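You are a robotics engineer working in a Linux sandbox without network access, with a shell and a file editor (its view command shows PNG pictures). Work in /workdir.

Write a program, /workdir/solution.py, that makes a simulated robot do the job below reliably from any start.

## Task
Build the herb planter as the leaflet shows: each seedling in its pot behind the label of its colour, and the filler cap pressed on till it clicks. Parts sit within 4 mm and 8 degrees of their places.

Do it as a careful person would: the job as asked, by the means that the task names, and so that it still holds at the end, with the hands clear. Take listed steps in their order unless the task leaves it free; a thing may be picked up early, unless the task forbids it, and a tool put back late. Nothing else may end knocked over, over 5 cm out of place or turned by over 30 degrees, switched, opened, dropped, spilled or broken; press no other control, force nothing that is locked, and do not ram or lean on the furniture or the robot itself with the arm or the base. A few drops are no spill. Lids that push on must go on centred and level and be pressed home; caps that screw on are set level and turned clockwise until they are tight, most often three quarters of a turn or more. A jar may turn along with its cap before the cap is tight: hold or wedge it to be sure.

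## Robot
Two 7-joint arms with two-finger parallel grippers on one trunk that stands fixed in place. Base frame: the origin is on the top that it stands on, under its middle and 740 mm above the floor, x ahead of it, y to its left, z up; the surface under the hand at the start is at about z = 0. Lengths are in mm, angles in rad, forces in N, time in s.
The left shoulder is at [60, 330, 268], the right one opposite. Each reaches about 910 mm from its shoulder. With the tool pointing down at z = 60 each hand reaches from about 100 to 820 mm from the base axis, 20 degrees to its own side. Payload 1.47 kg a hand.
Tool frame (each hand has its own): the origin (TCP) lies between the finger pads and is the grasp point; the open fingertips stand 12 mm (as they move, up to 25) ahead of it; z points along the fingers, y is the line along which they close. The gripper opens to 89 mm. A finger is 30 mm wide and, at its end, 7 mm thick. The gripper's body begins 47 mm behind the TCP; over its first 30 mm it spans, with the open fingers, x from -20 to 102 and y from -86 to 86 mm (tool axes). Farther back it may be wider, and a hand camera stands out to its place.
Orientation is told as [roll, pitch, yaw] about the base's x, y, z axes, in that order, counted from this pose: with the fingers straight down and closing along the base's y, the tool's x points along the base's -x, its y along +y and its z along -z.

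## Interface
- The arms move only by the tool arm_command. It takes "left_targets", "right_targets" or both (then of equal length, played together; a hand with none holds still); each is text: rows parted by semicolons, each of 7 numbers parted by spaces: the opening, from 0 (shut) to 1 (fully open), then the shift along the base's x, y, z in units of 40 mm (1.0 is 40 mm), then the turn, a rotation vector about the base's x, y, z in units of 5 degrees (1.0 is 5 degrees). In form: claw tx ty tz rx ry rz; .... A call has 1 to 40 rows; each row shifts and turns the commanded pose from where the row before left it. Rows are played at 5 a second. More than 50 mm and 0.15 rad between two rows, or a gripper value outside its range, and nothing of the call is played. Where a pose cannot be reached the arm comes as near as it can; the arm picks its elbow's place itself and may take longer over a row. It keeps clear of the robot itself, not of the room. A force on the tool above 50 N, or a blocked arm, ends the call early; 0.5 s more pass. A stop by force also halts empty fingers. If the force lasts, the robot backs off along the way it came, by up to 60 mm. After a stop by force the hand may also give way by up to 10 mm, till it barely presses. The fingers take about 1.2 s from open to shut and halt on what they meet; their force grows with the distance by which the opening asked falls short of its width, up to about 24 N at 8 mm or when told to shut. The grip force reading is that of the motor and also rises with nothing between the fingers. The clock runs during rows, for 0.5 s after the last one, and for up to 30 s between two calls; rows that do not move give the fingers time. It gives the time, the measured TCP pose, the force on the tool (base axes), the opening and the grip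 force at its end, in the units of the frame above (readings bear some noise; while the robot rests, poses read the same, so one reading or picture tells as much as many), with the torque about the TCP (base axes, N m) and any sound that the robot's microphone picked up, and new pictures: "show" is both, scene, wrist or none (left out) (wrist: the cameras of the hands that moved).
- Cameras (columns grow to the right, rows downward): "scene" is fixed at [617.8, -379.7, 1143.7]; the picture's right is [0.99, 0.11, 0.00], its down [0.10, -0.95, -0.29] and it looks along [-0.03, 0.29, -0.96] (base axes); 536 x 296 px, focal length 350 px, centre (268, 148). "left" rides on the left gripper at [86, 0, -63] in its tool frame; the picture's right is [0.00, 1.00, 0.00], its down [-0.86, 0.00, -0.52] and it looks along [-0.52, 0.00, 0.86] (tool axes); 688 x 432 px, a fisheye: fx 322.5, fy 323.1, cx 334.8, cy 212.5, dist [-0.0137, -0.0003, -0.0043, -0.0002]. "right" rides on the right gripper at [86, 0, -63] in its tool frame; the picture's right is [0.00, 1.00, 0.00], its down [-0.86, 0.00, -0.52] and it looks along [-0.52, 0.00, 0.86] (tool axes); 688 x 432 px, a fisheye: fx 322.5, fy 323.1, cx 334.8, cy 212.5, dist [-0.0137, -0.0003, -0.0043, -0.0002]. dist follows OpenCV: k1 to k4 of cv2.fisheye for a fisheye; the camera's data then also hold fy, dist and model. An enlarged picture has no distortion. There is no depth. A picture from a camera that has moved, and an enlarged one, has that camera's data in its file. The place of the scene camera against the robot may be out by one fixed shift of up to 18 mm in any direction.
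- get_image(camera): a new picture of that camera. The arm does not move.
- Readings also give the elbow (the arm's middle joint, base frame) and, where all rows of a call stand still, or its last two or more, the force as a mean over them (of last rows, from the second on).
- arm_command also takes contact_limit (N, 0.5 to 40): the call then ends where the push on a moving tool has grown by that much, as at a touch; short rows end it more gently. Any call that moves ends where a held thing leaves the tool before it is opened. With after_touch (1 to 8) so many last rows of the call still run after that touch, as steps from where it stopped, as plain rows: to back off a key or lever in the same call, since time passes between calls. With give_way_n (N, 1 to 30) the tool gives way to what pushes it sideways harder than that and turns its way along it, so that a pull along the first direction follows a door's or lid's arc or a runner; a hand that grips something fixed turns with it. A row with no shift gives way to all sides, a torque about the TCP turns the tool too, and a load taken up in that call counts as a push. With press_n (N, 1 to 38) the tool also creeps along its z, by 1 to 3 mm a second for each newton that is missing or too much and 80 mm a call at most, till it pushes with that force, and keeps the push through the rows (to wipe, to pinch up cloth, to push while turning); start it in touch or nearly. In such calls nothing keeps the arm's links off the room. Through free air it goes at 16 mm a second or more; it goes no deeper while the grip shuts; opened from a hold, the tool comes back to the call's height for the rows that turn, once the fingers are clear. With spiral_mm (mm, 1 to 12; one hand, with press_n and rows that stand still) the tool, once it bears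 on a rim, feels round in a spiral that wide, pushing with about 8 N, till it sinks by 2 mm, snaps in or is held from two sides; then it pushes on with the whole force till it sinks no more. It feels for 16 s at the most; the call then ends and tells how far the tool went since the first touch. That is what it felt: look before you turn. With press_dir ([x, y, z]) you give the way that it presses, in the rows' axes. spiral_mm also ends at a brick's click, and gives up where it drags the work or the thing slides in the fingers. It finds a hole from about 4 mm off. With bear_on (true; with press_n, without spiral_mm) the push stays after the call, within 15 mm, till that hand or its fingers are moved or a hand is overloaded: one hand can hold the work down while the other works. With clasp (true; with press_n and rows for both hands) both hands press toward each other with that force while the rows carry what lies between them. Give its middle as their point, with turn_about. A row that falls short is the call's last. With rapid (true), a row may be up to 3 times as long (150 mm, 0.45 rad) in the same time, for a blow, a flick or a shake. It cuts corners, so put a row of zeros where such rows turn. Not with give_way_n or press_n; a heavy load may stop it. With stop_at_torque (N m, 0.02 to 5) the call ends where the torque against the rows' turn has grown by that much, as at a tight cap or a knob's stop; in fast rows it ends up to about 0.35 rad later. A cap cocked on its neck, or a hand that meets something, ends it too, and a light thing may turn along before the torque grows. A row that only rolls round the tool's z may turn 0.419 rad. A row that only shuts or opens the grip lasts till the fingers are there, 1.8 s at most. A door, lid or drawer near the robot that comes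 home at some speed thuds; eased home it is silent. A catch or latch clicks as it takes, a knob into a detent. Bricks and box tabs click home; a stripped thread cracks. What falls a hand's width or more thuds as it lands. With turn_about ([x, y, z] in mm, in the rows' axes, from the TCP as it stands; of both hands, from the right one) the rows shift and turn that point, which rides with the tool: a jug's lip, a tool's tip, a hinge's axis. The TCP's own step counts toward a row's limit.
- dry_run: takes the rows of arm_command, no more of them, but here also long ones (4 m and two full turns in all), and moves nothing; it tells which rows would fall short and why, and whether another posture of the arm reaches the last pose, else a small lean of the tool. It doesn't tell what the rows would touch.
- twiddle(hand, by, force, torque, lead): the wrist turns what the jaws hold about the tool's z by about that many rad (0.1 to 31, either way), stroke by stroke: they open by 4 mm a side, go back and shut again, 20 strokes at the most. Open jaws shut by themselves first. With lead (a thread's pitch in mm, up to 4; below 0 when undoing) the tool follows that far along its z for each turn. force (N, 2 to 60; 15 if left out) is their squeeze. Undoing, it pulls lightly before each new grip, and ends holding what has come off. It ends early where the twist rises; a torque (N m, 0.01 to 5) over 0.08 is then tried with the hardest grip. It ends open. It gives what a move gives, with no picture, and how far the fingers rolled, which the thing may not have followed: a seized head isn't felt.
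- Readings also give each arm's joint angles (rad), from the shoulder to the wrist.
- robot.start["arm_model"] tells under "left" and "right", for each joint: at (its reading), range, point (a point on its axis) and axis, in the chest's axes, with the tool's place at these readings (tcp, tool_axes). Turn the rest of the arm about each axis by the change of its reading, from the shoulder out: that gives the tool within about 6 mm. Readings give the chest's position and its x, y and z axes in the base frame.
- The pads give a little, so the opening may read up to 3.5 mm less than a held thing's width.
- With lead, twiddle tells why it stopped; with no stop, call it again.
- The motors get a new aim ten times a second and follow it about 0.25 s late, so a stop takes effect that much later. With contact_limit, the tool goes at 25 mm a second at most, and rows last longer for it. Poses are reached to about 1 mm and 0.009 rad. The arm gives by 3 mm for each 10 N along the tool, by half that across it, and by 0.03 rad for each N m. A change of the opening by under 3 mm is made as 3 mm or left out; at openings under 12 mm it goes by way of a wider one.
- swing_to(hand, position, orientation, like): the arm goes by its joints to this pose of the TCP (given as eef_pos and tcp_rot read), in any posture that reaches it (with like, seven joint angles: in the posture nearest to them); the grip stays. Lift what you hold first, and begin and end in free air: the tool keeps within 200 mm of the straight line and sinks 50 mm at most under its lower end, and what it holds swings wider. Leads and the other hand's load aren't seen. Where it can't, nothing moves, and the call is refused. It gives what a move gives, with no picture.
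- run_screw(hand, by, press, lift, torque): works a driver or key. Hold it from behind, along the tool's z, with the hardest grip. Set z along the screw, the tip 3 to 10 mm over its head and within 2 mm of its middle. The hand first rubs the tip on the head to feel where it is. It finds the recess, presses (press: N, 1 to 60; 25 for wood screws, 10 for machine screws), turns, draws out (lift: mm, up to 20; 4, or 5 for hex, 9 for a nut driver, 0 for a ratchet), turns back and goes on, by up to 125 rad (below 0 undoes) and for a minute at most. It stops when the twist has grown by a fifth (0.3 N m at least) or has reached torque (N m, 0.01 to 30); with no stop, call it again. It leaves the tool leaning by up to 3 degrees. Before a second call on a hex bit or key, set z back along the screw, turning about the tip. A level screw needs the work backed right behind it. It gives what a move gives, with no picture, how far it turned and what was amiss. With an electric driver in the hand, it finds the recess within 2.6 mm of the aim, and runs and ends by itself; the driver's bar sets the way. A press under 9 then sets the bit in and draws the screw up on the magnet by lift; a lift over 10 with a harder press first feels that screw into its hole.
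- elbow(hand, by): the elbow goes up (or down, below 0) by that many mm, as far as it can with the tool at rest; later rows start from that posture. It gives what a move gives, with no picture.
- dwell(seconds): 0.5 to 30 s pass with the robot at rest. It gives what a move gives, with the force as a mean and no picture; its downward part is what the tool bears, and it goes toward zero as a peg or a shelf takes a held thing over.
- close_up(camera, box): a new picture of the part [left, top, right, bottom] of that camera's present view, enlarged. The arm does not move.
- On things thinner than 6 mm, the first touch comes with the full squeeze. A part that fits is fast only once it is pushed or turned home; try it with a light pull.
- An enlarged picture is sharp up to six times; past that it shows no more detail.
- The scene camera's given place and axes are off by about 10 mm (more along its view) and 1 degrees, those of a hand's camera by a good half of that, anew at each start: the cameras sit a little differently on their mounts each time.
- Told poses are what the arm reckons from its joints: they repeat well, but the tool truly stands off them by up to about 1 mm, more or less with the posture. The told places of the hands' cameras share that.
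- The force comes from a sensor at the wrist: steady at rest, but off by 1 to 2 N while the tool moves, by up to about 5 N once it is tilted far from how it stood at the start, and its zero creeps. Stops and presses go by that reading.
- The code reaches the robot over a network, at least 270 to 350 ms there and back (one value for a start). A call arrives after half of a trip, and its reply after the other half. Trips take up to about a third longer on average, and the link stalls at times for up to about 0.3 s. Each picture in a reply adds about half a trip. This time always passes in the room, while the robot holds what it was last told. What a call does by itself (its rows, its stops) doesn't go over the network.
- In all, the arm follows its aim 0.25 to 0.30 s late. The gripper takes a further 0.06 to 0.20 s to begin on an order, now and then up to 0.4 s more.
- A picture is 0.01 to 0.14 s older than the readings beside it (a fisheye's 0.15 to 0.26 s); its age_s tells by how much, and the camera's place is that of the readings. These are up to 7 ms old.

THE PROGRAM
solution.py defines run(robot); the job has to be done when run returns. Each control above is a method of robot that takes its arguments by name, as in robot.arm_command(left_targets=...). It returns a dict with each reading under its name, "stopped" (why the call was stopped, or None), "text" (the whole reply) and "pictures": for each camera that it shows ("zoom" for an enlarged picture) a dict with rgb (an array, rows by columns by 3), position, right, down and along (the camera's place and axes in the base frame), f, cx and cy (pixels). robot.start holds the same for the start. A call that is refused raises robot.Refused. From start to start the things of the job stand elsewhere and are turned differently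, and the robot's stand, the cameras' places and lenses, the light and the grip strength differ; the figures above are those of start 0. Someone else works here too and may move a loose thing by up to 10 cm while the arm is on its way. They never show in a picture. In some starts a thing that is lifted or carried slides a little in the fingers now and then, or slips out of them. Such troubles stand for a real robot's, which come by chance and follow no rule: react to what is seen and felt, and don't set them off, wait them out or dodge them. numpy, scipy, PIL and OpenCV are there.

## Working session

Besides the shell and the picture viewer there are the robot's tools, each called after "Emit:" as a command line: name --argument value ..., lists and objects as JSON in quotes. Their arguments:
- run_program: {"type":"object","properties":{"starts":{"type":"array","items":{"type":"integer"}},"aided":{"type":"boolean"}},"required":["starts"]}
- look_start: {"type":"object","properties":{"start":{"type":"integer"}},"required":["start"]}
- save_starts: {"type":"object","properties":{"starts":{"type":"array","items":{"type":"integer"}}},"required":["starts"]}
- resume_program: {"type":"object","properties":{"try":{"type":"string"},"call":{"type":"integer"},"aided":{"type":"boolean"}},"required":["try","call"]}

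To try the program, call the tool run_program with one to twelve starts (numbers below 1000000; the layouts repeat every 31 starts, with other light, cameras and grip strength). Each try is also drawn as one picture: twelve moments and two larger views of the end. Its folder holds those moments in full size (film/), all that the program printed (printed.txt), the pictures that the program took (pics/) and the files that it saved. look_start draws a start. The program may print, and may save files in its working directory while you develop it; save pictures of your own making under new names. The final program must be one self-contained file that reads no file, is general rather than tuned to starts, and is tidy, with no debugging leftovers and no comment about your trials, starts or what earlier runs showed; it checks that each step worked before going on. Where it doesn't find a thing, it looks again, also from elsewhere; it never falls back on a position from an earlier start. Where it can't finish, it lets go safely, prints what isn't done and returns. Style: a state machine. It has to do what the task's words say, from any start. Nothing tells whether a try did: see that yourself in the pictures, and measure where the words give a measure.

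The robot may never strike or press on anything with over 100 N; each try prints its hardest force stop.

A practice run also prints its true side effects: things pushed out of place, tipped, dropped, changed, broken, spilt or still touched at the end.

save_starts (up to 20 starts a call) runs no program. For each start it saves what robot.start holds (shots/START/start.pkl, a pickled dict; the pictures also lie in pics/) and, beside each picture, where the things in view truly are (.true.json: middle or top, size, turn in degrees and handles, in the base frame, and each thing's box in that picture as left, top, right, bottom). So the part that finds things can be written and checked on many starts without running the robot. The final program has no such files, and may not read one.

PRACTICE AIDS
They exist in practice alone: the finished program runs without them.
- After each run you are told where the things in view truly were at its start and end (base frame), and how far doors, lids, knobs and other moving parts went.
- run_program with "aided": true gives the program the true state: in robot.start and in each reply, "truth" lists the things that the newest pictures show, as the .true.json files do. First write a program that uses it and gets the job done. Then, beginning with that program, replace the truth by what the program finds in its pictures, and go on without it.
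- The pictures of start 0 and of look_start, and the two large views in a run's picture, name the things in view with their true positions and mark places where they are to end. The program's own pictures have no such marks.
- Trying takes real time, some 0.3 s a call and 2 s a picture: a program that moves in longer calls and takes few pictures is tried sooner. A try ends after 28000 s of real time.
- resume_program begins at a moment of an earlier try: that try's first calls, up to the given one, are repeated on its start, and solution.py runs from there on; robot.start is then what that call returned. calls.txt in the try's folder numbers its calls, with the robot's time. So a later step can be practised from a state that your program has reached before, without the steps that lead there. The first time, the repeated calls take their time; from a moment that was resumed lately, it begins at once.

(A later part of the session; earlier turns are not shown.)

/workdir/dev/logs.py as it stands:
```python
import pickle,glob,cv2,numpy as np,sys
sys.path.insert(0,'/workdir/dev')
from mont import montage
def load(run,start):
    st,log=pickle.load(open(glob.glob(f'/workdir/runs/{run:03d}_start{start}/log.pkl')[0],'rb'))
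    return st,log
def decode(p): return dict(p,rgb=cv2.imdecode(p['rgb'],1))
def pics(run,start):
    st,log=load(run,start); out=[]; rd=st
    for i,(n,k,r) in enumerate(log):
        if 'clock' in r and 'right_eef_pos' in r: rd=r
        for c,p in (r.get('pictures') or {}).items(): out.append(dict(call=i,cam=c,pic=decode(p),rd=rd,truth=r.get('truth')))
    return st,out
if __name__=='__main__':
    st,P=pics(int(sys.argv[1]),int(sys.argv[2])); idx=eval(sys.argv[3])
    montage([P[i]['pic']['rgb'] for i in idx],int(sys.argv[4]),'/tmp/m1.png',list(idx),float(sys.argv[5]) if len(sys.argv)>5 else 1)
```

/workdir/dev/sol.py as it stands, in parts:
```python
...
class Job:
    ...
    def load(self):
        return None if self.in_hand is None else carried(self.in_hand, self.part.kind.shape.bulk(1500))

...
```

View /workdir/runs/056_start107/film.png

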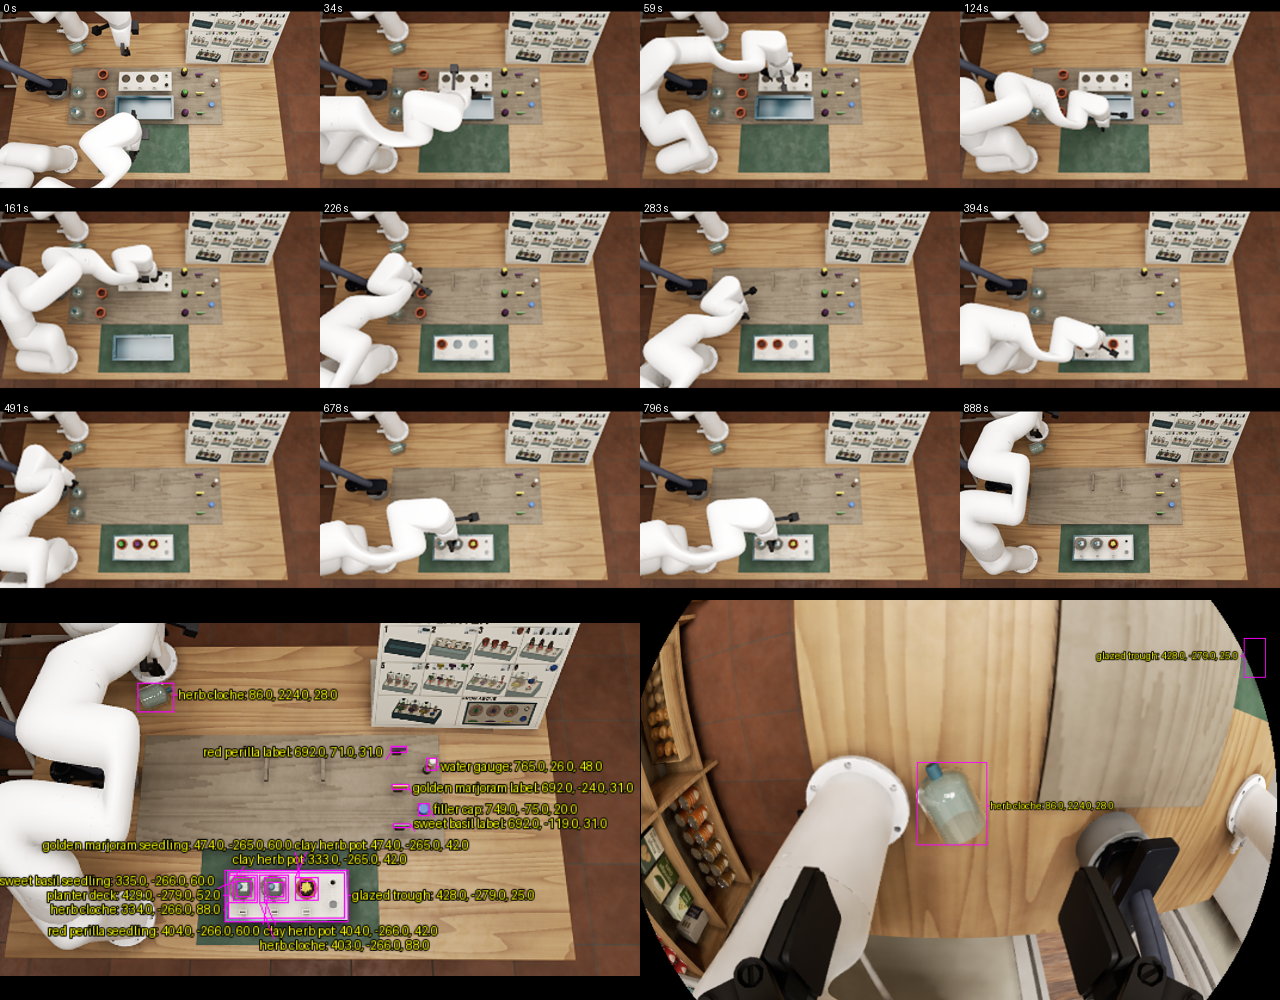

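```bash
cd /workdir; ls -d runs/*start14 runs/*start45 runs/*start76 2>/dev/null; for d in runs/*start14 runs/*start45; do echo == $d; tail -3 $d/printed.txt | cut -c1-200; ls $d; done; cat dev/src/60_plan.py
```

```text
runs/007_start14
runs/011_start14
runs/012_start14
runs/013_start14
runs/014_start14
runs/015_start14
runs/033_start45
== runs/007_start14
calls 36 clock 58.3 cpu 0
calls.txt
film
film.png
log.pkl
pics
printed.txt
solution.py
trace.txt
== runs/011_start14
B (30, 110, 100)   20 | ......AAAAAAABBBB |
[]
calls 337 clock 74.7 cpu 1
calls.txt
film
film.png
log.pkl
pics
printed.txt
solution.py
trace.txt
== runs/012_start14
(30, -230, 90)  -25 |                 B |
(30, -230, 90)  -45 |   BBB         BB  |
calls 556 clock 37.4 cpu 2
calls.txt
film
film.png
log.pkl
pics
printed.txt
solution.py
trace.txt
== runs/013_start14
Cannot go on: the cloche cannot be taken where it lies
Not done: cloche, green label, purple label, yellow label, gauge, cap, the cap's click
calls 418 clock 775.1 cpu 111
calls.txt
film
film.png
log.pkl
pics
printed.txt
solution.py
trace.txt
== runs/014_start14
-40  320  -30   35 AAA.......
-40  230    0   35 AABB......
calls 479 clock 168.0 cpu 2
calls.txt
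film
film.png
log.pkl
pics
printed.txt
solution.py
trace.txt
== runs/015_start14
Cannot go on: the gauge cannot be taken where it lies
Not done: gauge, cap, the cap's click
calls 463 clock 886.7 cpu 113
calls.txt
film
film.png
log.pkl
pics
printed.txt
solution.py
trace.txt
== runs/033_start45
pics
printed.txt
solution.py

# ---------------------------------------------------------------------------------------------------- planning

CLEARANCE = 14.0        # between what moves and what it passes
FREE_LEVEL = 105.0      # an empty hand crosses the table above all loose parts
CARRY_LEVEL = 36.0      # a load passes above the board and its holders
SAFE_LEVEL = 230.0
LOOK_HEIGHT = 85.0
MOST_LEAN = 62.0
BERTHS = {(0, 0, -130): 165, (86, 0, -63): 120}  # how far these points of the hand keep from the idle arm's column


@dataclass
class Plan:
    """How a part is to be moved: the tool's pose in the part's frame, and the part's pose at the end."""
    grip: Grip
    hold: np.ndarray
    goal: np.ndarray
    cost: float


class Planner:
    """Chooses grips and ways among all things but the part that is handled."""

    def __init__(self, arm, room, part=None):
        self.arm, self.part, self.idle_arm = arm, part, room.idle_arm
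        self.heights = room.heights(without=part)
        self.tight, self.loose = self.heights.grown(2), self.heights.grown(8)
        low = Heights(np.where(self.heights.grid < TALL, self.heights.grid, 0)).grown(int(CLEARANCE))
        self.wide = Heights(np.maximum(low.grid, self.tight.grid))

    def rise(self, tool, hand):
        """How far the hand must be raised from this pose to stand clear."""
        return max(0.0, 1 - self.tight.gaps(carried(tool, hand)).min())

    def stance(self, tool, hand, allowance=0):
        """What speaks against this pose of the hand; infinite where it can't be taken."""
        lean = tilt_of(tool @ HAND_DOWN)
        cost = self.arm.strain(tool) + lean / 40 + max(0, lean - 47) / 4 if lean < MOST_LEAN else np.inf
        rise = self.rise(tool, hand) if cost < np.inf else np.inf
        if rise > allowance:
            return np.inf
        crowding = (self.loose.gaps(carried(tool, hand)) + rise < 0).sum()
        sight = np.linspace(carried(tool, [(12, 0, 45)])[0], (tool @ CAMERA_MOUNT)[:3, 3], 30)[8:] + (0, 0, 20)
        blind = self.heights.gaps(sight).min() < 0
        nearness = max(0, *list(BERTHS.values()) - norm(carried(tool, list(BERTHS))[:, :2] - self.idle_arm, axis=1))
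        return cost + rise / 5 + min(crowding / 30, 2) + 2 * blind + nearness / 4 + 12 * abs(tool[2, 1])

    def plans(self, goals, drop):
        """All ways to bring the part to one of these poses, the best first; it may be let go that far above it."""
        part, found = self.part, []
        turns = [spin(z=turn) for turn in part.kind.turns]
        for grip in part.kind.grips:
            hand = hand_points(grip.width, grip.wide)
            ends = [(self.stance(goal @ turn @ grip.pose, hand, drop), goal @ turn) for goal in goals for turn in turns]
            ends = [(cost, end) for cost, end in ends if cost < np.inf]
            for turn in turns if ends else ():
                take = part.pose @ turn @ grip.pose
                cost = grip.cost + self.stance(take, hand, grip.slack)
                if cost < np.inf:
                    cost, end = min(((cost + more + norm(turn_between(take, end @ grip.pose)) / 200, end)
                                     for more, end in ends), key=lambda option: option[0])
                    found.append(Plan(grip, turn @ grip.pose, end @ inv(turn), cost))
        return sorted(found, key=lambda plan: plan.cost)

    def free(self, spots):
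        crowded = self.heights.grown(30)
        return [spot for spot in spots if crowded.gaps(carried(spot, self.part.kind.shape.bulk(300))).min() > -3]

    def detour(self, spots, seat, failed):
        """A plan to stand the part up on one of the spots, else to lay it down where it can be taken better."""
        kind, free = self.part.kind, self.free(spots)
        upright = free if kind.stands else []
        lying = [spot @ pose for spot in free[:2] + free[2:][-1:] for pose in kind.lying]
        plan = self.first_feasible(self.plans(upright, 2), failed)
        plan = plan or self.first_feasible(self.plans(self.handiest(lying, [seat] + upright[:1]), 2), failed)
        if plan is None and tilt_of(self.part.pose) > 150:
            plan = self.first_feasible(self.plans(lying, 6), failed)
        return plan

    def parking(self, spots, hold, plan):
        """The hand's pose that sets the part down as it is held: upright or lying on a spot, else where it was."""
        kind, free, hand = self.part.kind, self.free(spots), hand_points(plan.grip.width, plan.grip.wide)
        for poses, drop in (([np.eye(4)] * kind.stands, 3), (kind.lying, 12)):
            tools = [spot @ pose @ spin(z=turn) @ hold for spot, pose, turn in product(free, poses, kind.turns)]
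            costs = [self.stance(tool, hand, drop) + norm(turn_between(self.arm.pose, tool)) / 200 for tool in tools]
            if min(costs, default=np.inf) < 8:
                return tools[np.argmin(costs)]
        return self.part.pose @ plan.hold

    def handiest(self, poses, goals):
        """Of these poses of the part, the few from which it can best be brought to one of the goals."""
        part, costs = self.part, []
        for pose in poses:
            self.part = Part(part.kind, pose)
            costs.append(min([plan.cost for plan in self.plans(goals, 2)], default=np.inf))
        self.part = part
        return [poses[i] for i in np.argsort(costs)[:8] if costs[i] < np.inf]

    def first_feasible(self, plans, failed):
        """The first of these plans that the arm finds within its reach; the likes of failed grips are skipped."""
        refused = list(failed)
        for plan in plans:
            take, leave = self.part.pose @ plan.hold, plan.goal @ plan.hold
            unlike = [norm(turn_between(take, other)) + distance(take, other) > 25 for other in refused]
            if len(refused) < 30 and all(unlike):
                load = carried(inv(plan.hold), self.part.kind.shape.bulk(1500))
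                way = self.route(self.arm.pose, shift(z=LOOK_HEIGHT) @ take, plan.grip.wide) + [take]
                if self.arm.can_follow(way + self.route(take, leave, plan.grip.width, load)):
                    return plan
                note('refused', 'cost %.1f' % plan.cost, pr(take @ HAND_DOWN), pr(leave @ HAND_DOWN))
                refused.append(take)
        return None

    def shove(self, wall, length):
        """Two poses of the shut hand, between which it pushes the trough that far by this wall; or None."""
        hand, options, outward = hand_points(0), [], wall[:3, 0]
        for along, lean, yaw in product(range(-100, 101, 20), (0, 20, 40), range(0, 360, 90)):
            touch = wall @ shift(16, along, 36) @ spin(y=lean) @ tool_pose((0, 0, fingertip(0)), yaw)
            start, end = shift(*8 * outward) @ touch, shift(*-length * outward) @ touch
            if abs(carried(inv(self.part.pose), touch[:3, 3])[0, :2] / self.part.kind.shape.size[:2]).min() < 0.42:
                options.append((self.stance(start, hand) + self.stance(touch, hand) + abs(along) / 15, (start, end)))
        return self.first_stroke(options)

    def nudge(self, length):
        """Two poses of the shut hand, between which its fingertips push the part into the open; or None."""
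        points, hand, options = carried(self.part.pose, self.part.kind.shape.bulk(1500)), hand_points(0), []
        low, high = max(points[:, 2].min(), 0), points[:, 2].max()
        level = (self.heights.grid >= 0) & (self.heights.grid < low + 4)
        space = distance_transform_edt(level) - distance_transform_edt(~level)
        for bearing, height in product(range(0, 360, 15), (low + 1.5, low + BOARD_TOP + 1.5)):
            way, reached = spin(z=bearing)[:3, 0], points[points[:, 2] > height + 1]
            gain = np.mean([space[Heights.cells(points + share * length * way)].min() for share in (0.25, 0.5, 1, 1)])
            if gain <= 0 or len(reached) <= 50:
                continue
            for yaw, lean in product(range(0, 360, 30), (0, 25, -25, 45, -45)):
                tool = tool_pose((*reached.mean(axis=0)[:2], height), yaw, lean)
                tool = tool @ shift(-16 * np.sign(lean), 0, -fingertip(0))
                fingers = carried(tool, hand)
                back = (fingers[fingers[:, 2] < high + 5] @ way).max() - (reached @ way).min() + 5
                poses = [shift(*way * (ahead - back)) @ tool for ahead in np.linspace(0, length + 5, 3)]
                cost = sum(self.stance(pose, hand, 1) for pose in poses) + back / 5 - 0.6 * gain
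                options.append((cost + 4 * (1 - len(reached) / len(points)), poses[::2]))
        return self.first_stroke(options)

    def first_stroke(self, options):
        """Of these costs and strokes of the shut hand, the cheapest stroke that the arm can make; or None."""
        for cost, (start, end) in sorted(options, key=lambda option: option[0])[:12]:
            if cost < np.inf and self.arm.can_follow(self.route(self.arm.pose, start, 0) + [end]):
                return start, end
        return None

    def route(self, start, goal, opening, load=None):
        """Poses from start to goal: straight up, across as low as is safe, and straight down."""
        track = self.arm.track(start, goal)
        moving = hand_points(opening) if load is None else np.vstack([hand_points(opening), load])
        level = FREE_LEVEL if load is None else CARRY_LEVEL
        needed = []
        for pose in track:
            points = carried(pose, moving)
            needed.append(pose[2, 3] + max(0, CLEARANCE - self.wide.gaps(points).min(), level - points[:, 2].min()))
        apart = abs(np.subtract.outer(*[np.arange(len(track))] * 2))
        levels = (np.array(needed) - 18 * np.maximum(apart - 1, 0)).max(axis=1)
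        way = [shift(z=z - pose[2, 3]) @ pose for z, pose in zip(levels, track)]
        return [way[0], *way, way[-1], goal]
```

```bash
cd /workdir/dev; sed -n 66,128p src/70_job.py; sed -n 285,440p src/70_job.py
```

```text
    def load(self):
        return None if self.in_hand is None else carried(self.in_hand, self.part.kind.shape.bulk(1500))

    def planner(self):
        return Planner(self.arm, self.room, None if self.in_hand is None else self.part)

    def travel(self, goal):
        """Moves the hand over the things on the table and lets it down with care; tells whether it got there."""
        *way, over, _ = self.planner().route(self.arm.pose, goal, self.arm.asked, self.load)
        stopped = self.arm.follow([*way, over, over])
        if not stopped and distance(over, goal) > 1:
            stopped = self.arm.play(self.arm.rows([self.arm.pose, goal, goal], 5), contact_limit=10)
        note('travel', goal[:3, 3], 'top', max(p[2, 3] for p in way), 'off', distance(self.arm.pose, goal), stopped) if stopped or distance(self.arm.pose, goal) > 2.5 else 0
        return not stopped and distance(self.arm.pose, goal) < 6

    def descend(self, depth, limit, step):
        """Goes straight down by rows of that step till something is touched; gives how far it still had to go."""
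        end = shift(z=-depth) @ self.arm.pose
        self.arm.follow([end], step, contact_limit=limit)
        note('descend', round(depth, 1), 'left', round(self.arm.pose[2, 3] - end[2, 3], 1), 'F', self.arm.force, (self.arm.reading['stopped'] or '')[:70], self.arm.reading.get('heard'))
        return self.arm.pose[2, 3] - end[2, 3]

    def rise(self, height):
        self.arm.follow([shift(z=height) @ self.arm.pose] * 2, 15)

    def go_home(self):
        """Brings the arm into its usual posture, high over the table."""
        self.rise(max(0, SAFE_LEVEL - self.arm.pose[2, 3]))
        self.arm.swing_to(tool_pose(self.arm.shoulder * (1, 1, 0) + (340, 100, 320), 195))
        self.arm.set_opening(FULL_OPENING)

    # ------------------------------------------------------------------------------------------------ looking

    def look(self):
        view = View(self.arm, self.arm.picture(), self.load)
        self.views, self.arm.pose = self.views[-11:] + [view], view.tool
        return view

    def look_from(self, target, reach, yaw, lean):
        """A picture of the target from that side, or None if the hand can't get there."""
        pose, planner = aimed_at(target, reach, yaw, lean), self.planner()
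        moving = hand_points(FULL_OPENING) if self.load is None else np.vstack([hand_points(self.arm.asked), self.load])
        if self.arm.strain(pose) > 3 or planner.wide.gaps(carried(pose, moving)).min() < CLEARANCE:
            return None
        if not self.arm.can_follow(planner.route(self.arm.pose, pose, self.arm.asked, self.load)):
            return None
        self.travel(pose)
        return self.look()

    def look_around(self, target, reach):
        """Pictures of the target from several sides, each taken only when it is asked for."""
        return filter(None, (self.look_from(target, reach, *side) for side in SIDES))

    def lacking(self):
        """Whether a part has to be looked for."""
        wanted = [kind for kind in self.kinds.values() if kind not in self.elusive]
        return not self.room.loose(self.step.kind) or any(map(self.room.missing, wanted))

    def planter(self):
        """The part that carries the others: the deck once that is in, before that the trough, at first nothing."""
        return self.steps[1].part or self.steps[0].part

    def follow_planter(self, view):
            return self.search
        if self.doubtful:
            return self.check_again
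        if step is None and not self.clicked:
            return self.press
        if any(not other.inspected for other in self.uncovered() if step is None or step.under is other):
            return self.inspect
        if step is None:
            return self.leave
        step.tries += 1
        if step.tries > MOST_TRIES:
            raise Stuck(f'the {step.kind.name} will not go into its place')
        options = []
        for self.part in self.room.loose(step.kind):
            planner = Planner(self.arm, self.room, self.part)
            seat = self.seat(step) if step.carrier else self.site()
            plans = planner.plans([seat], np.clip(step.depth - 4, 0, 9))
            rank = not self.room.over_deck(self.part.middle), plans[0].cost if plans else np.inf
            options.append((rank, planner, seat, plans))
        options.sort(key=lambda option: option[0])
        for _, planner, seat, plans in options:
            direct = planner.first_feasible(plans, step.failed)
            self.part, self.seating = planner.part, direct is not None
            self.plan = direct or planner.detour(self.spots, seat, step.failed)
            if self.plan:
                note('plan' if direct else 'detour', self.part.kind.name, self.part.middle.round(), 'cost %.1f' % self.plan.cost, 'w', self.plan.grip.width, 'take', pr(self.part.pose @ self.plan.hold @ HAND_DOWN), 'leave', pr(self.plan.goal @ self.plan.hold @ HAND_DOWN), len(plans))
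                return self.approach
        self.part = options[0][1].part
        return self.look_closer

    def search(self):
        """Looks from many sides for the parts that the map lacks, beginning where parts were last seen."""
        room, self.arm.asked = self.room, FULL_OPENING
        targets = [part.middle * (1, 1, 0) for part in reversed(room.lost) if room.missing(part.kind)][:3]
        for reach, count in ((300, 3), (380, 4)):
            for target in targets + [np.array(sight[0]) for sight in SURVEY]:
                views = list(islice(self.look_around(target, reach), count))
                for view in views:
                    room.refresh(view)
                for kind in self.kinds.values() if views else ():
                    room.search(kind, views, target)
                if not self.lacking():
                    return self.choose
            room.phantoms.clear()
        if not room.loose(self.step.kind):
            raise Stuck(f'no {self.step.kind.name} is to be seen')
        self.elusive = list(filter(room.missing, self.kinds.values()))
        return self.choose

    def look_closer(self):
        """The part can't be taken as it lies. Before room is made for it, it is made sure of from near by."""
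        self.arm.asked = FULL_OPENING
        views = list(islice(self.look_around(self.part.middle, 220), 2)) if self.steps[1].part else []
        match = self.room.locate(self.part, views) if views else Match(self.part.pose)
        note('closer', pr(match.pose), 'E%.2f C%.2f' % (match.edges, match.colours), truth_of(self.part))
        if not match.good:
            return self.start_afresh
        self.part.pose, self.part.score = match.pose, 1.0
        return self.make_room

    def make_room(self):
        """If the part lies against the planter, that is pushed away from it on the mat."""
        trough = self.steps[0].part
        walls = [trough.pose @ spin(z=90 * side) @ shift(trough.kind.shape.size[side % 2] / 2) for side in range(4)]
        gaps = [carried(inv(wall), self.part.middle)[0, 0] for wall in walls]
        gap, wall = max(gaps), walls[np.argmax(gaps)]
        way = -wall[:3, 0]
        on_mat = [length for length in range(22, SHOVE + 1, 5)
                  if (abs(carried(inv(self.mat), trough.middle + length * way)[0, :2]) < MAT_PLAY).all()]
        stroke = Planner(self.arm, self.room, trough).shove(wall, on_mat[-1]) if on_mat and -10 < gap < 70 else None
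        note('shove', gap, way, on_mat[-1:], stroke and pr(stroke[0] @ HAND_DOWN))
        if stroke is None:
            return self.push_clear
        self.arm.set_opening(0)
        if self.travel(stroke[0]):
            self.arm.follow(stroke[1:], 4, contact_limit=32)
            pushed = max(0, distance(self.arm.pose, stroke[0]) - 11)
            note('pushed', pushed, self.arm.force, self.arm.reading['stopped'])
            self.room.move(trough, shift(*pushed * way) @ trough.pose)
            self.arm.follow([shift(*-8 * way) @ self.arm.pose], 5)
        self.rise(LOOK_HEIGHT)
        self.arm.asked = FULL_OPENING
        self.room.strike_off(self.part)
        if not any(map(self.track_planter, self.look_around(trough.middle, 330))):
            raise Stuck('the planter is not to be seen')
        return self.choose

    def push_clear(self):
        """A part that lies too near other things to be taken is pushed into the open."""
        stroke = Planner(self.arm, self.room, self.part).nudge(NUDGE)
        note('nudge', self.part.middle, stroke and (pr(stroke[0] @ HAND_DOWN), (stroke[1] - stroke[0])[:2, 3]))
        if stroke is None:
            return self.start_afresh
        self.arm.set_opening(0)
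        if self.travel(stroke[0]):
            self.arm.follow(stroke[1:], 3, contact_limit=4)
            note('nudged', self.arm.pose[:3, 3] - stroke[1][:3, 3], self.arm.force, self.arm.reading['stopped'])
            self.part.pose = shift(*(self.arm.pose - stroke[0])[:2, 3]) @ self.part.pose
        self.rise(LOOK_HEIGHT)
        self.room.strike_off(self.part)
        return self.choose

    def start_afresh(self):
        """No grip was found: the arm takes its usual posture, and the parts are looked for anew."""
        self.go_home()
        self.step.failed, self.step.tries = (), self.step.tries + 1
        for part in self.room.loose(self.step.kind):
            self.room.strike_off(part)
        return self.choose

    def approach(self):
        """Looks at the part from above its grip and again from just over it, since it may have been moved."""
        part, plan, views = self.part, self.plan, []
        self.arm.asked = plan.grip.wide
        for close in (False, True):
            take = part.pose @ plan.hold
            top = carried(part.pose, part.kind.shape.bulk(3000))[:, 2].max()
            over = top + CLEARANCE - carried(take, hand_points(plan.grip.wide))[:, 2].min()
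            if close:
                self.arm.follow([shift(z=over) @ take] * 3, 20)
            elif not self.travel(shift(z=max(LOOK_HEIGHT, over + 50)) @ take):
                return self.back_off
            views.append(self.look())
            self.room.refresh(views[-1], but=part)
            match = self.room.locate(part, views[-1:])
            note('look', pr(match.pose), 'E%.2f C%.2f' % (match.edges, match.colours), truth_of(part))
            if not match.good or distance(match.pose, part.pose) > 9:
                self.room.strike_off(part)
                self.room.search(part.kind, views[-1:])
                return self.choose
            part.pose = match.pose
        part.pose = self.room.locate(part, views).pose
        note('both', pr(part.pose))
        return self.grasp

    def back_off(self):
        """The grip has come to nothing. By turns: another grip is tried, a new search is made, or room."""
        self.step.failed += (self.part.pose @ self.plan.hold,)
        self.rise(50)
        if len(self.step.failed) % 3 == 2:
            self.room.strike_off(self.part)
        return self.choose if len(self.step.failed) % 3 else self.look_closer

    def grasp(self):
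        part, grip, planner = self.part, self.plan.grip, Planner(self.arm, self.room, self.part)
        take = part.pose @ self.plan.hold
        rise = planner.rise(take, hand_points(grip.width, grip.wide))
        if rise > grip.slack + 1.5:
            return self.choose
        take = shift(z=rise) @ take
        self.arm.follow([shift(z=self.arm.pose[2, 3] - take[2, 3]) @ take] * 2)
        short = self.descend(self.arm.pose[2, 3] - take[2, 3], 6, 5)
        if short > max(2.5, grip.slack - rise):
            return self.back_off
        if short > 1:
            self.rise(1)
```

```bash
cd /workdir; grep -n -i "cloche\|refused\|nudge" runs/015_start14/trace.txt | cut -c1-230 | tail -32; echo; cat runs/033_start45/printed.txt | tail -3; ls runs/033_start45/pics | wc -l; cat dev/src/20_arm.py
```

```text
10:[ 40   77s p11] search cloche 3 [(array([ 117., -122.,   51.]), 2, np.float64(0.56)), (array([116., -26.,  50.]), 1, np.float64(0.58)), (array([ 87., 224.,  27.]), 91, np.float64(0.37))]
359:[305  575s p89] plan cloche [116. -26.  50.] cost 0.1 w 14 take (116.1 -25.3 101.7) r(0.1 -0.7 -90.0) leave (341.5 -276.5 140.0) r(-0.0 0.3 -89.6) [0] 149
387:[324  612s p96] check cloche (1.6 -0.2 0.1) r(-0.3 -0.4 0.0) off 1.4 E0.69 C0.71 truth [343.0, -274.0, 88.0] yaw 0.0 tilt 0
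389:[325  612s p96] plan cloche [ 117. -122.   51.] cost 0.9 w 14 take (116.4 -117.2 104.6) r(0.2 -11.8 -90.0) leave (411.4 -272.7 142.3) r(0.1 -9.9 -89.5) [0] 236
417:[346  651s p103] check cloche (1.9 0.2 0.8) r(-0.5 -0.4 0.0) off 1.9 E0.72 C0.73 truth [414.0, -274.0, 88.0] yaw 0.0 tilt 0
419:[347  651s p103] plan cloche [ 87. 224.  27.] cost 6.9 w 14 take (137.6 241.6 36.4) r(21.0 43.7 37.1) leave (482.5 -285.2 142.1) r(0.1 -44.8 90.3) [0] 4
444:[369  704s p110] check cloche (3.1 -0.2 0.5) r(0.3 -2.1 -0.0) off 1.8 E0.61 C0.60 truth [483.0, -273.0, 88.0] yaw -176.0 tilt 0

28

# ---------------------------------------------------------------------------------------------------- the arms

FULL_OPENING = 89.0
WRIST_BEHIND_TCP = 270.0
HAND_DOWN = np.diag([-1.0, 1.0, -1.0, 1.0])
CAMERA_MOUNT = shift(86, 0, -63) @ spin(y=-31.14) @ spin(z=90)  # near enough to aim by


def tool_pose(position, yaw, lean=0.0):
    """The hand pointing down, turned by yaw; a positive lean lowers its camera."""
    return frame(position) @ spin(z=yaw) @ spin(y=-lean) @ HAND_DOWN


def aimed_at(target, reach, yaw, lean):
    """The pose of the hand from which its camera looks at the target from that far."""
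    camera = tool_pose((0, 0, 0), yaw, lean) @ CAMERA_MOUNT
    return tool_pose(np.array(target) - reach * camera[:3, 2] - camera[:3, 3], yaw, lean)


def camera_pose(picture):
    axes = Rotation.from_matrix(np.array([picture['right'], picture['down'], picture['along']]).T).as_matrix()
    return frame(picture['position'], axes)


def fingertip(opening):
    """How far the fingertips stand ahead of the TCP."""
    return np.interp(opening, (0, 15, 30, 45, 60, 89), (24.6, 25.3, 25.0, 23.5, 21.2, 12.4))


def finger_pieces(opening):
    """Pads, ribs and links of both fingers, as point sets in the tool frame."""
    tip, half = fingertip(opening), opening / 2
    one = [box_surface((-16, half, tip - 40), (16, half + 7, tip), 4),
           box_surface((-8, half + 7, tip - 40), (8, half + 12, tip - 8), 5),
           box_surface((-16, half, -50), (16, half + 26, tip - 40), 8),
           box_surface((-16, 0, -77), (16, half + 43, -42), 10)]
    return one + [piece * (1, -1, 1) for piece in one]


def hand_points(*openings):
    body = [box_surface((-20, -50, -105), (104, 50, -47), 12), box_surface((-48, -62, -200), (48, 62, -77), 16),
            box_surface((-62, -62, -330), (62, 62, -200), 22)]
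    return np.vstack(body + [piece for opening in openings for piece in finger_pieces(opening)])


class Arm:
    """One arm with its gripper and wrist camera."""

    def __init__(self, robot, side):
        self.robot, self.side, self.sounds = robot, side, []
        self.slipped = False  # whether a move has ended because the held thing left the fingers
        self.take_in(robot.start)
        chest = frame(robot.start['chest position'], np.array(robot.start['chest axes']).T)
        self.shoulder = carried(chest, robot.start['arm_model'][side]['point'])[1]
        self.asked = min(self.width, FULL_OPENING)
        self.mount = inv(self.pose) @ camera_pose(robot.start['pictures'][side])  # the camera's, as it is told
        self.mount_error, self.white_balance = np.eye(4), np.ones(3)

    def take_in(self, reading):
        axes = Rotation.from_euler('xyz', reading[self.side + '_tcp_rot']).as_matrix()
        self.reading, self.pose = reading, frame(reading[self.side + '_eef_pos'], axes) @ HAND_DOWN
        if reading.get('heard'):
            self.sounds.append(str(reading['heard']))

    @property
    def width(self):
        return self.reading[self.side + '_gripper_width']

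    @property
    def squeeze(self):
        return self.reading[self.side + '_grip_force']

    def posture(self, pose):
        """The wrist's distance and bearing from the shoulder, and the tool's twist (0 to 360) against that bearing."""
        wrist = pose[:3, 3] - WRIST_BEHIND_TCP * pose[:3, 2] - self.shoulder
        bearing = np.degrees(np.arctan2(wrist[1], wrist[0]))
        return norm(wrist), bearing, (yaw_of(pose @ HAND_DOWN) - bearing) % 360

    def strain(self, pose):
        """0 for a comfortable pose, growing toward the ends of the arm's reach and the wrist's roll."""
        reach, _, twist = self.posture(pose)
        if not (215 < reach < 712 and 14 < twist < 346):
            return np.inf
        return max(0, reach - 660) / 15 + max(0, 300 - reach) / 30 + (abs(twist - 180) / 150) ** 4

    def track(self, start, goal):
        """Poses on the straight way from start to goal, with the wrist rolling the way round that it can."""
        ends = []
        for pose in (start, goal):
            yaw = sum(self.posture(pose)[1:])
            ends.append(np.r_[pose[:3, 3], yaw, turn_between(HAND_DOWN, spin(z=-yaw) @ pose)])
        change = ends[1] - ends[0]
        count = int(max(norm(change[:3]) / 30, (abs(change[3]) + norm(change[4:])) / 7)) + 2
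        return [frame(e[:3]) @ spin(z=e[3]) @ spin(*e[4:]) @ HAND_DOWN for e in np.linspace(*ends, count)]

    def rows(self, poses, step=40.0, turn_step=8.0):
        """Rows of arm_command through these poses; a repeated pose gives a row that stands still."""
        rows = []
        for start, goal in zip(poses, poses[1:]):
            move, turn = goal[:3, 3] - start[:3, 3], turn_between(start, goal)
            count = int(max(norm(move) / step, norm(turn) / turn_step)) + 1
            row = np.r_[self.asked / FULL_OPENING, move / count / 40, turn / count / 5]
            rows += [' '.join(f'{value:.5f}' for value in row)] * count
        return rows

    def play(self, rows, **options):
        """Plays the rows; tells why they were stopped, or None."""
        for first in range(0, len(rows), 40):
            targets = {self.side + '_targets': '; '.join(rows[first:first + 40])}
            self.take_in(self.robot.arm_command(**targets, **options))
            if self.reading['stopped']:
                self.slipped |= 'left the tool' in self.reading['stopped']
                return self.reading['stopped']
        return None

    def follow(self, poses, step=40.0, **options):
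        return self.play(self.rows([self.pose, *poses], step), **options)

    def set_opening(self, opening):
        self.asked = float(np.clip(opening, 0, FULL_OPENING))
        self.follow([self.pose] * 2)

    def can_follow(self, poses):
        """Whether the arm can go through these poses from where it is."""
        poses = [self.pose, *poses]
        sparse = poses[::len(poses) // 36 + 1] + poses[-1:]
        try:
            reply = self.robot.dry_run(**{self.side + '_targets': '; '.join(self.rows(sparse, 1000, 170))})
        except self.robot.Refused:
            return False
        return 'every row is in reach' in reply['text']

    def swing_to(self, pose, swivel=0.0):
        """Goes by the joints to this pose, elbow up and wrist in the middle of its roll; swivel turns the shoulder."""
        _, bearing, twist = self.posture(pose)
        sign = 1 if self.side == 'right' else -1
        like = np.radians([sign * bearing + swivel, 0, -swivel, 100, 0, 80, sign * (180 - twist)])
        orientation = Rotation.from_matrix((pose @ HAND_DOWN)[:3, :3]).as_euler('xyz')
        self.take_in(self.robot.swing_to(hand=self.side, position=pose[:3, 3].tolist(),
                                         orientation=orientation.tolist(), like=like.tolist()))

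    def push_down(self, force, **options):
        self.follow([self.pose] * 5, press_n=force, press_dir=[0, 0, -1], **options)

    def picture(self):
        return self.robot.get_image(camera=self.side)['pictures'][self.side]
```

```bash
cd /workdir; awk 'NR>=284' runs/056_start107/calls.txt | awk '{c=$4; if(c==p){n++}else{if(p)printf "%s x%d (%s), ",p,n,t; p=c;n=1;t=$1}} END{print p,n}' | cut -c1-1500; python3 - <<'E'
import json,glob,numpy as np
for f in sorted(glob.glob('/workdir/runs/056_start107/pics/*_right.json'))[-16:]:
    j=json.load(open(f)); print(f[-14:], np.round(j['position']), np.round(j['along'],2))
E
cat dev/off.py | head -60; cat dev/probe2.py | head -50; cat dev/harness.py | head -70; ls /workdir/shots | tr '\n' ' '
```

```text
dry_run x3 (284), arm_command x2 (287), dry_run x22 (289), arm_command x1 (311), swing_to x1 (312), arm_command x1 (313), dry_run x1 (314), arm_command x2 (315), get_image x1 (317), dry_run x23 (318), arm_command x1 (341), swing_to x1 (342), arm_command x1 (343), dry_run x1 (344), arm_command x2 (345), get_image x1 (347), dry_run x22 (348), arm_command x1 (370), swing_to x1 (371), arm_command x1 (372), dry_run x1 (373), arm_command x2 (374), get_image x1 (376), dry_run x22 (377), arm_command x1 (399), swing_to x1 (400), arm_command x1 (401), dry_run x1 (402), arm_command x2 (403), get_image x1 (405), dry_run x22 (406), arm_command x1 (428), swing_to x1 (429), arm_command x1 (430), dry_run x1 (431), arm_command x2 (432), get_image x1 (434), dry_run x24 (435), arm_command x1 (459), swing_to x1 (460), arm_command x1 (461), dry_run x1 (462), arm_command x2 (463), get_image x1 (465), dry_run x22 (466), arm_command x1 (488), swing_to x1 (489), arm_command x1 (490), dry_run x1 (491), arm_command x2 (492), get_image x1 (494), dry_run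 x24 (495), arm_command x1 (519), swing_to x1 (520), arm_command x1 (521), dry_run x1 (522), arm_command x2 (523), get_image x1 (525), arm_command 1
302_right.json [ 356. -184.  273.] [-0.14 -0.5  -0.86]
306_right.json [143. -22. 233.] [-0.18 -0.66 -0.73]
308_right.json [140. -25. 178.] [-0.17 -0.64 -0.75]
312_right.json [141. -24. 151.] [-0.17 -0.63 -0.76]
314_right.json [141. -24. 176.] [-0.17 -0.63 -0.76]
318_right.json [ 429. -171.  248.] [-0.17 -0.63 -0.76]
320_right.json [ 429. -171.  208.] [-0.17 -0.63 -0.76]
325_right.json [ 428. -172.  259.] [-0.17 -0.63 -0.76]
361_right.json [243. 221. 257.] [-0.51  0.01 -0.86]
392_right.json [244. 224. 258.] [-0.52  0.01 -0.86]
422_right.json [245. 224. 257.] [-0.52  0.   -0.85]
452_right.json [245. 224. 257.] [-0.52  0.   -0.86]
482_right.json [244. 225. 257.] [-0.52  0.   -0.86]
514_right.json [244. 224. 258.] [-0.52  0.   -0.85]
544_right.json [246. 224. 257.] [-0.52 -0.   -0.85]
575_right.json [245. 224. 256.] [-0.52 -0.01 -0.85]
from logs import *
import sol; from sol import *
import time
np.set_printoptions(suppress=True,precision=2,linewidth=170)
class FakeRobot:
    def __init__(s,st): s.start=st
def views_of(run,start):
    st,P=pics(run,start); arms={h:Arm(FakeRobot(st),h) for h in('left','right')}; V=[]
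    for p in P:
        a=arms[p['cam']]; a.take_in(p['rd']); v=View(a,p['pic']); v.truth=p['truth']; V.append(v)
    return arms,V
def draw(view,items,visible=None):
    im=view.rgb.copy(); visible=visible or (lambda v,P:v.read(v.clear,v.project(P))>0)
    im=cv2.resize(im,None,fx=2,fy=2,interpolation=cv2.INTER_CUBIC)
    for shape,pose in items:
        o=Outline(view,shape,pose,visible)
        for u in view.project(carried(pose,o.points)): cv2.circle(im,(int(round(u[0]*2+.5)),int(round(u[1]*2+.5))),0,(255,0,255),-1)
    return im
def pr(T):
    return '(%.1f %.1f %.1f) r(%.1f %.1f %.1f)'%(*T[:3,3],*Rotation.from_matrix(T[:3,:3]).as_euler('xyz',degrees=True))
SETS=[(7,0),(7,14),(8,2),(8,5),(8,7),(8,8),(8,10),(8,16)]
vis=lambda v,P:v.read(v.clear,v.project(P))>0
def fresh(v):
    for k in('clear','beyond_load','colours','edge_maps'): v.__dict__.pop(k,None)
def calibrated(run,start,D=[None],n=11):
    D[0]=D[0] or deck_shape()
    arms,V=views_of(run,start); C=V[:n]
    ms=[fit(D[0],shift(430,41,24),(6,6,6,1,1,2),[v],vis) for v in C]
    ok=[m.good and Outline(v,D[0],m.pose,vis).share>.5 for v,m in zip(C,ms)]
    C=[v for v,o in zip(C,ok) if o]
    m=calibrate(arms["right"],D[0],dict(zip(C,[m.pose for m,o in zip(ms,ok) if o])),vis)
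    px=np.vstack([v.read(v.rgb,v.project(carried(m.pose,Outline(v,D[0],m.pose,vis).skin['white']))) for v in C]).astype(float)
    px=px[(px.max(1)<245)&(px.min(1)>150)]; w=np.median(px/px.mean(1,keepdims=True),0); arms['right'].white_balance=1/w
    for v in V: fresh(v)
    m.used=C
    return arms,V,m
def truths(V):
    T={}
    for v in V:
        for t in v.truth: T[(t['name'],tuple(t['centre']))]=t
    return list(T.values())
NAME={'basil seedling':'green seedling','perilla seedling':'purple seedling','marjoram seedling':'yellow seedling','basil label':'green label','perilla label':'purple label','marjoram label':'yellow label','pot':'pot','cloche':'cloche','gauge':'gauge','cap':'cap','trough':'trough','deck':'deck'}
def kname(t):
    k=[v for k,v in NAME.items() if k in t['name']]; return k[0] if k else None
def err(part,T):
    c=[t for t in T if kname(t)==part.kind.name]
    if not c: return None,None
    t=min(c,key=lambda t:norm(part.middle-t['centre'])); return part.middle-t['centre'],t
import re,zlib
def traced(run,start):
    tr=open(f'/workdir/runs/{run:03d}_start{start}/trace.txt').read(); arms,V=views_of(run,start)
    m=re.search(r'calibrated.*mount \((\S+) (\S+) (\S+)\) r\((\S+) (\S+) (\S+)\) \[(.*?)\]',tr)
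    if m:
        g=[float(x) for x in m.groups()[:6]]
        arms['right'].mount_error=frame(g[:3],Rotation.from_euler('xyz',g[3:],degrees=True).as_matrix()); arms['right'].white_balance=np.array([float(x) for x in m[7].split()])
    return arms,V
def snapshot(run,start,call):
    """job as it was at the last choose before that call, and all views"""
    S=pickle.load(open(f'/workdir/runs/{run:03d}_start{start}/snaps.pkl','rb')); d=pickle.loads(zlib.decompress(S[max(k for k in S if k<=call)]))
    j=Job(FakeRobot({**d['start'],**d['reading']}))
import numpy as np
def run(robot):
    s=robot.start; p0=np.array(s['right_eef_pos']); print('start',p0,s['right_tcp_rot'],s['right_contact_force'],s['right_gripper_width'])
    def go(d,step,still=0,**k):
        n=int(np.linalg.norm(d)/step)+1
        rows=['0 %.5f %.5f %.5f 0 0 0'%tuple(np.array(d)/n/40)]*n+['0 0 0 0 0 0 0']*still
        return robot.arm_command(right_targets='; '.join(rows),**k)
    p=p0
    for a in ((0,0),(0,-1.3),(-1.3,0),(0,1.3),(1.3,0),(-1.8,-1.8),(-1.8,1.8),(0,-2.7),(-3,0)):
        if any(a):
            r=go((0,0,p0[2]-p[2]),5); p=np.array(r['right_eef_pos'])
            r=go(p0+np.r_[a,0]-p,5,1); p=np.array(r['right_eef_pos'])
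        r=go((0,0,54.6-p[2]),2,contact_limit=7); print(a,'from',p,'to',r['right_eef_pos'],r['right_tcp_rot'],'F',r['right_contact_force'],'M',r['right_moment'],r['stopped'],r.get('heard'))
        p=np.array(r['right_eef_pos'])
        robot.get_image(camera='right')


# ---- development harness (not part of the final program)
import pickle as _pickle, traceback as _tb, time as _time, zlib as _zlib, base64 as _b64
DROP = globals().get('DROP', 0.0); SNAP = globals().get('SNAP'); ONLY = globals().get('ONLY')
class _Proxy:
    def __init__(s, robot):
        s._r = robot; s.start = dict(robot.start); s.Refused = robot.Refused; s.log = []; s.truth = robot.start.get('truth'); s.clock = 0
        s.job = None; s.state = None; s.drop_in = None; s.base = 0
        s.rng = np.random.default_rng(int(abs(robot.start.get('right_eef_pos', [1])[0]) * 1000) + globals().get('SEED', 0))
    def raw(s, name, **k):
        try: r = getattr(s._r, name)(**k)
        except s._r.Refused as e:
            s.log.append((name, k, {'refused': str(e)})); print('   refused', name, str(e)[:150]); raise
        q = dict(r)
        if q.get('pictures'):
            q['pictures'] = {c: dict(p, rgb=cv2.imencode('.png', p['rgb'])[1]) for c, p in q['pictures'].items()}
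        if r.get('truth') is not None and r.get('pictures'): s.truth = r['truth']
        s.clock = r.get('clock', s.clock)
        s.log.append((name, k, q)); return r
    def arm_command(s, **k):
        if s.drop_in is not None and s.state == 'carry' and 'right_targets' in k and 'contact_limit' not in k:
            rows = k['right_targets'].split('; '); r = int(s.drop_in * max(1, len(rows) - 3)); s.drop_in = None
            shut = rows[0].split()[0]; wide = '%.4f' % min(1, (s.job.plan.grip.width + 25) / 89)
            rows = rows[:r] + [wide + ' ' + row.split(' ', 1)[1] for row in rows[r:r + 2]] + [wide + ' 0 0 0 0 0 0'] * 2
            a = s.raw('arm_command', right_targets='; '.join(rows))
            note('INJECTED drop', s.job.part.kind.name, a['right_eef_pos'])
            s.raw('arm_command', right_targets='; '.join([wide + ' 0 0 1 0 0 0'] * 2))
            a = dict(s.raw('arm_command', right_targets='; '.join([shut + ' 0 0 0 0 0 0'] * 2)))
            a['stopped'] = 'the held thing left the tool'; return a
        return s.raw('arm_command', **k)
    def __getattr__(s, name):
        return lambda **k: s.raw(name, **k)
def _snap(j):
    parts = j.room.parts + j.room.lost + j.room.phantoms
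    return _zlib.compress(_pickle.dumps(dict(start={k: v for k, v in PROXY.start.items() if k not in ('pictures', 'truth')}, parts=[(p.kind.name, p.pose, p.score, p.placed) for p in parts], n=(len(j.room.parts), len(j.room.lost)),
        steps=[(parts.index(t.part) if t.part in parts else None, t.tries, t.inspected, t.failed) for t in j.steps], fixed=j.room.fixed, mat=j.mat, spots=j.spots,
        mount=j.arm.mount_error, wb=j.arm.white_balance, asked=j.arm.asked, clicked=j.clicked, sounds=j.arm.sounds, pose=j.arm.pose, reading={k: v for k, v in j.arm.reading.items() if k not in ('pictures', 'truth')})))
def _restore(j, d):
    parts = [Part(j.kinds[n], *rest) for n, *rest in d['parts']]; a, b = d['n']
    j.room.parts, j.room.lost, j.room.phantoms, j.room.fixed = parts[:a], parts[a:a + b], parts[a + b:], d['fixed']
    for t, (i, t.tries, t.inspected, t.failed) in zip(j.steps, d['steps']): t.part = None if i is None else parts[i]
    j.mat, j.spots, j.clicked = d['mat'], d['spots'], d['clicked']
    j.arm.mount_error, j.arm.white_balance, j.arm.asked, j.arm.sounds, j.arm.pose = d['mount'], d['wb'], d['asked'], d['sounds'], d['pose']
def run(robot):
    import builtins
    p = _Proxy(robot); globals()['PROXY'] = p; t0 = _time.process_time(); snaps = {}
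    trace = open('trace.txt', 'w')
    def note(*a):
        if a[0] == '>':
            p.state = a[1]
            if a[1] == 'choose': snaps[p.base + len(p.log)] = _snap(p.job)
            if a[1] == 'lift':
                j = p.job; chance = DROP * (1 if j.step.tries == 1 else 0.25) * (0.3 if j.step in j.steps[:2] else 1)
                if globals().get('SWIVEL') and j.step.tries == 1 and j.steps.index(j.step) in SWIVEL:
                    arm, g, how = j.arm, j.plan.grip, SWIVEL[j.steps.index(j.step)]
                    if how == 'blind':
                        m = j.measure_in_hand
                        def blind(v):
                            r = m(v); j.seen = False; j.measure_in_hand = m; return r
                        j.measure_in_hand = blind
                    else:
                        to = [arm.pose @ PADS @ spin(y=s * how) @ inv(PADS) for s in (1, -1)]
                        to = min(to, key=lambda t: j.planner().rise(t, hand_points(g.width, g.wide)) + tilt_of(t @ HAND_DOWN) / 20 + min(arm.strain(t), 99))
                        to = shift(z=j.planner().rise(to, hand_points(g.width, g.wide))) @ to
                        builtins.print('INJECTED swivel', j.part.kind.name, pr(inv(arm.pose) @ to), file=trace)
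                        arm.set_opening(g.wide); arm.follow([to, to]); arm.set_opening(g.shut); arm.slipped = False
                p.drop_in = p.rng.random() ** 0.7 if p.rng.random() < chance else None
        builtins.print('[%3d %4.0fs p%d]' % (p.base + len(p.log), p.clock, sum(1 for l in p.log if l[2].get('pictures'))), *a, file=trace, flush=True)
    def both(*a):
0 1 10 11 12 13 14 15 16 17 18 19 2 3 4 49 5 6 7 8 9 94 96 
```

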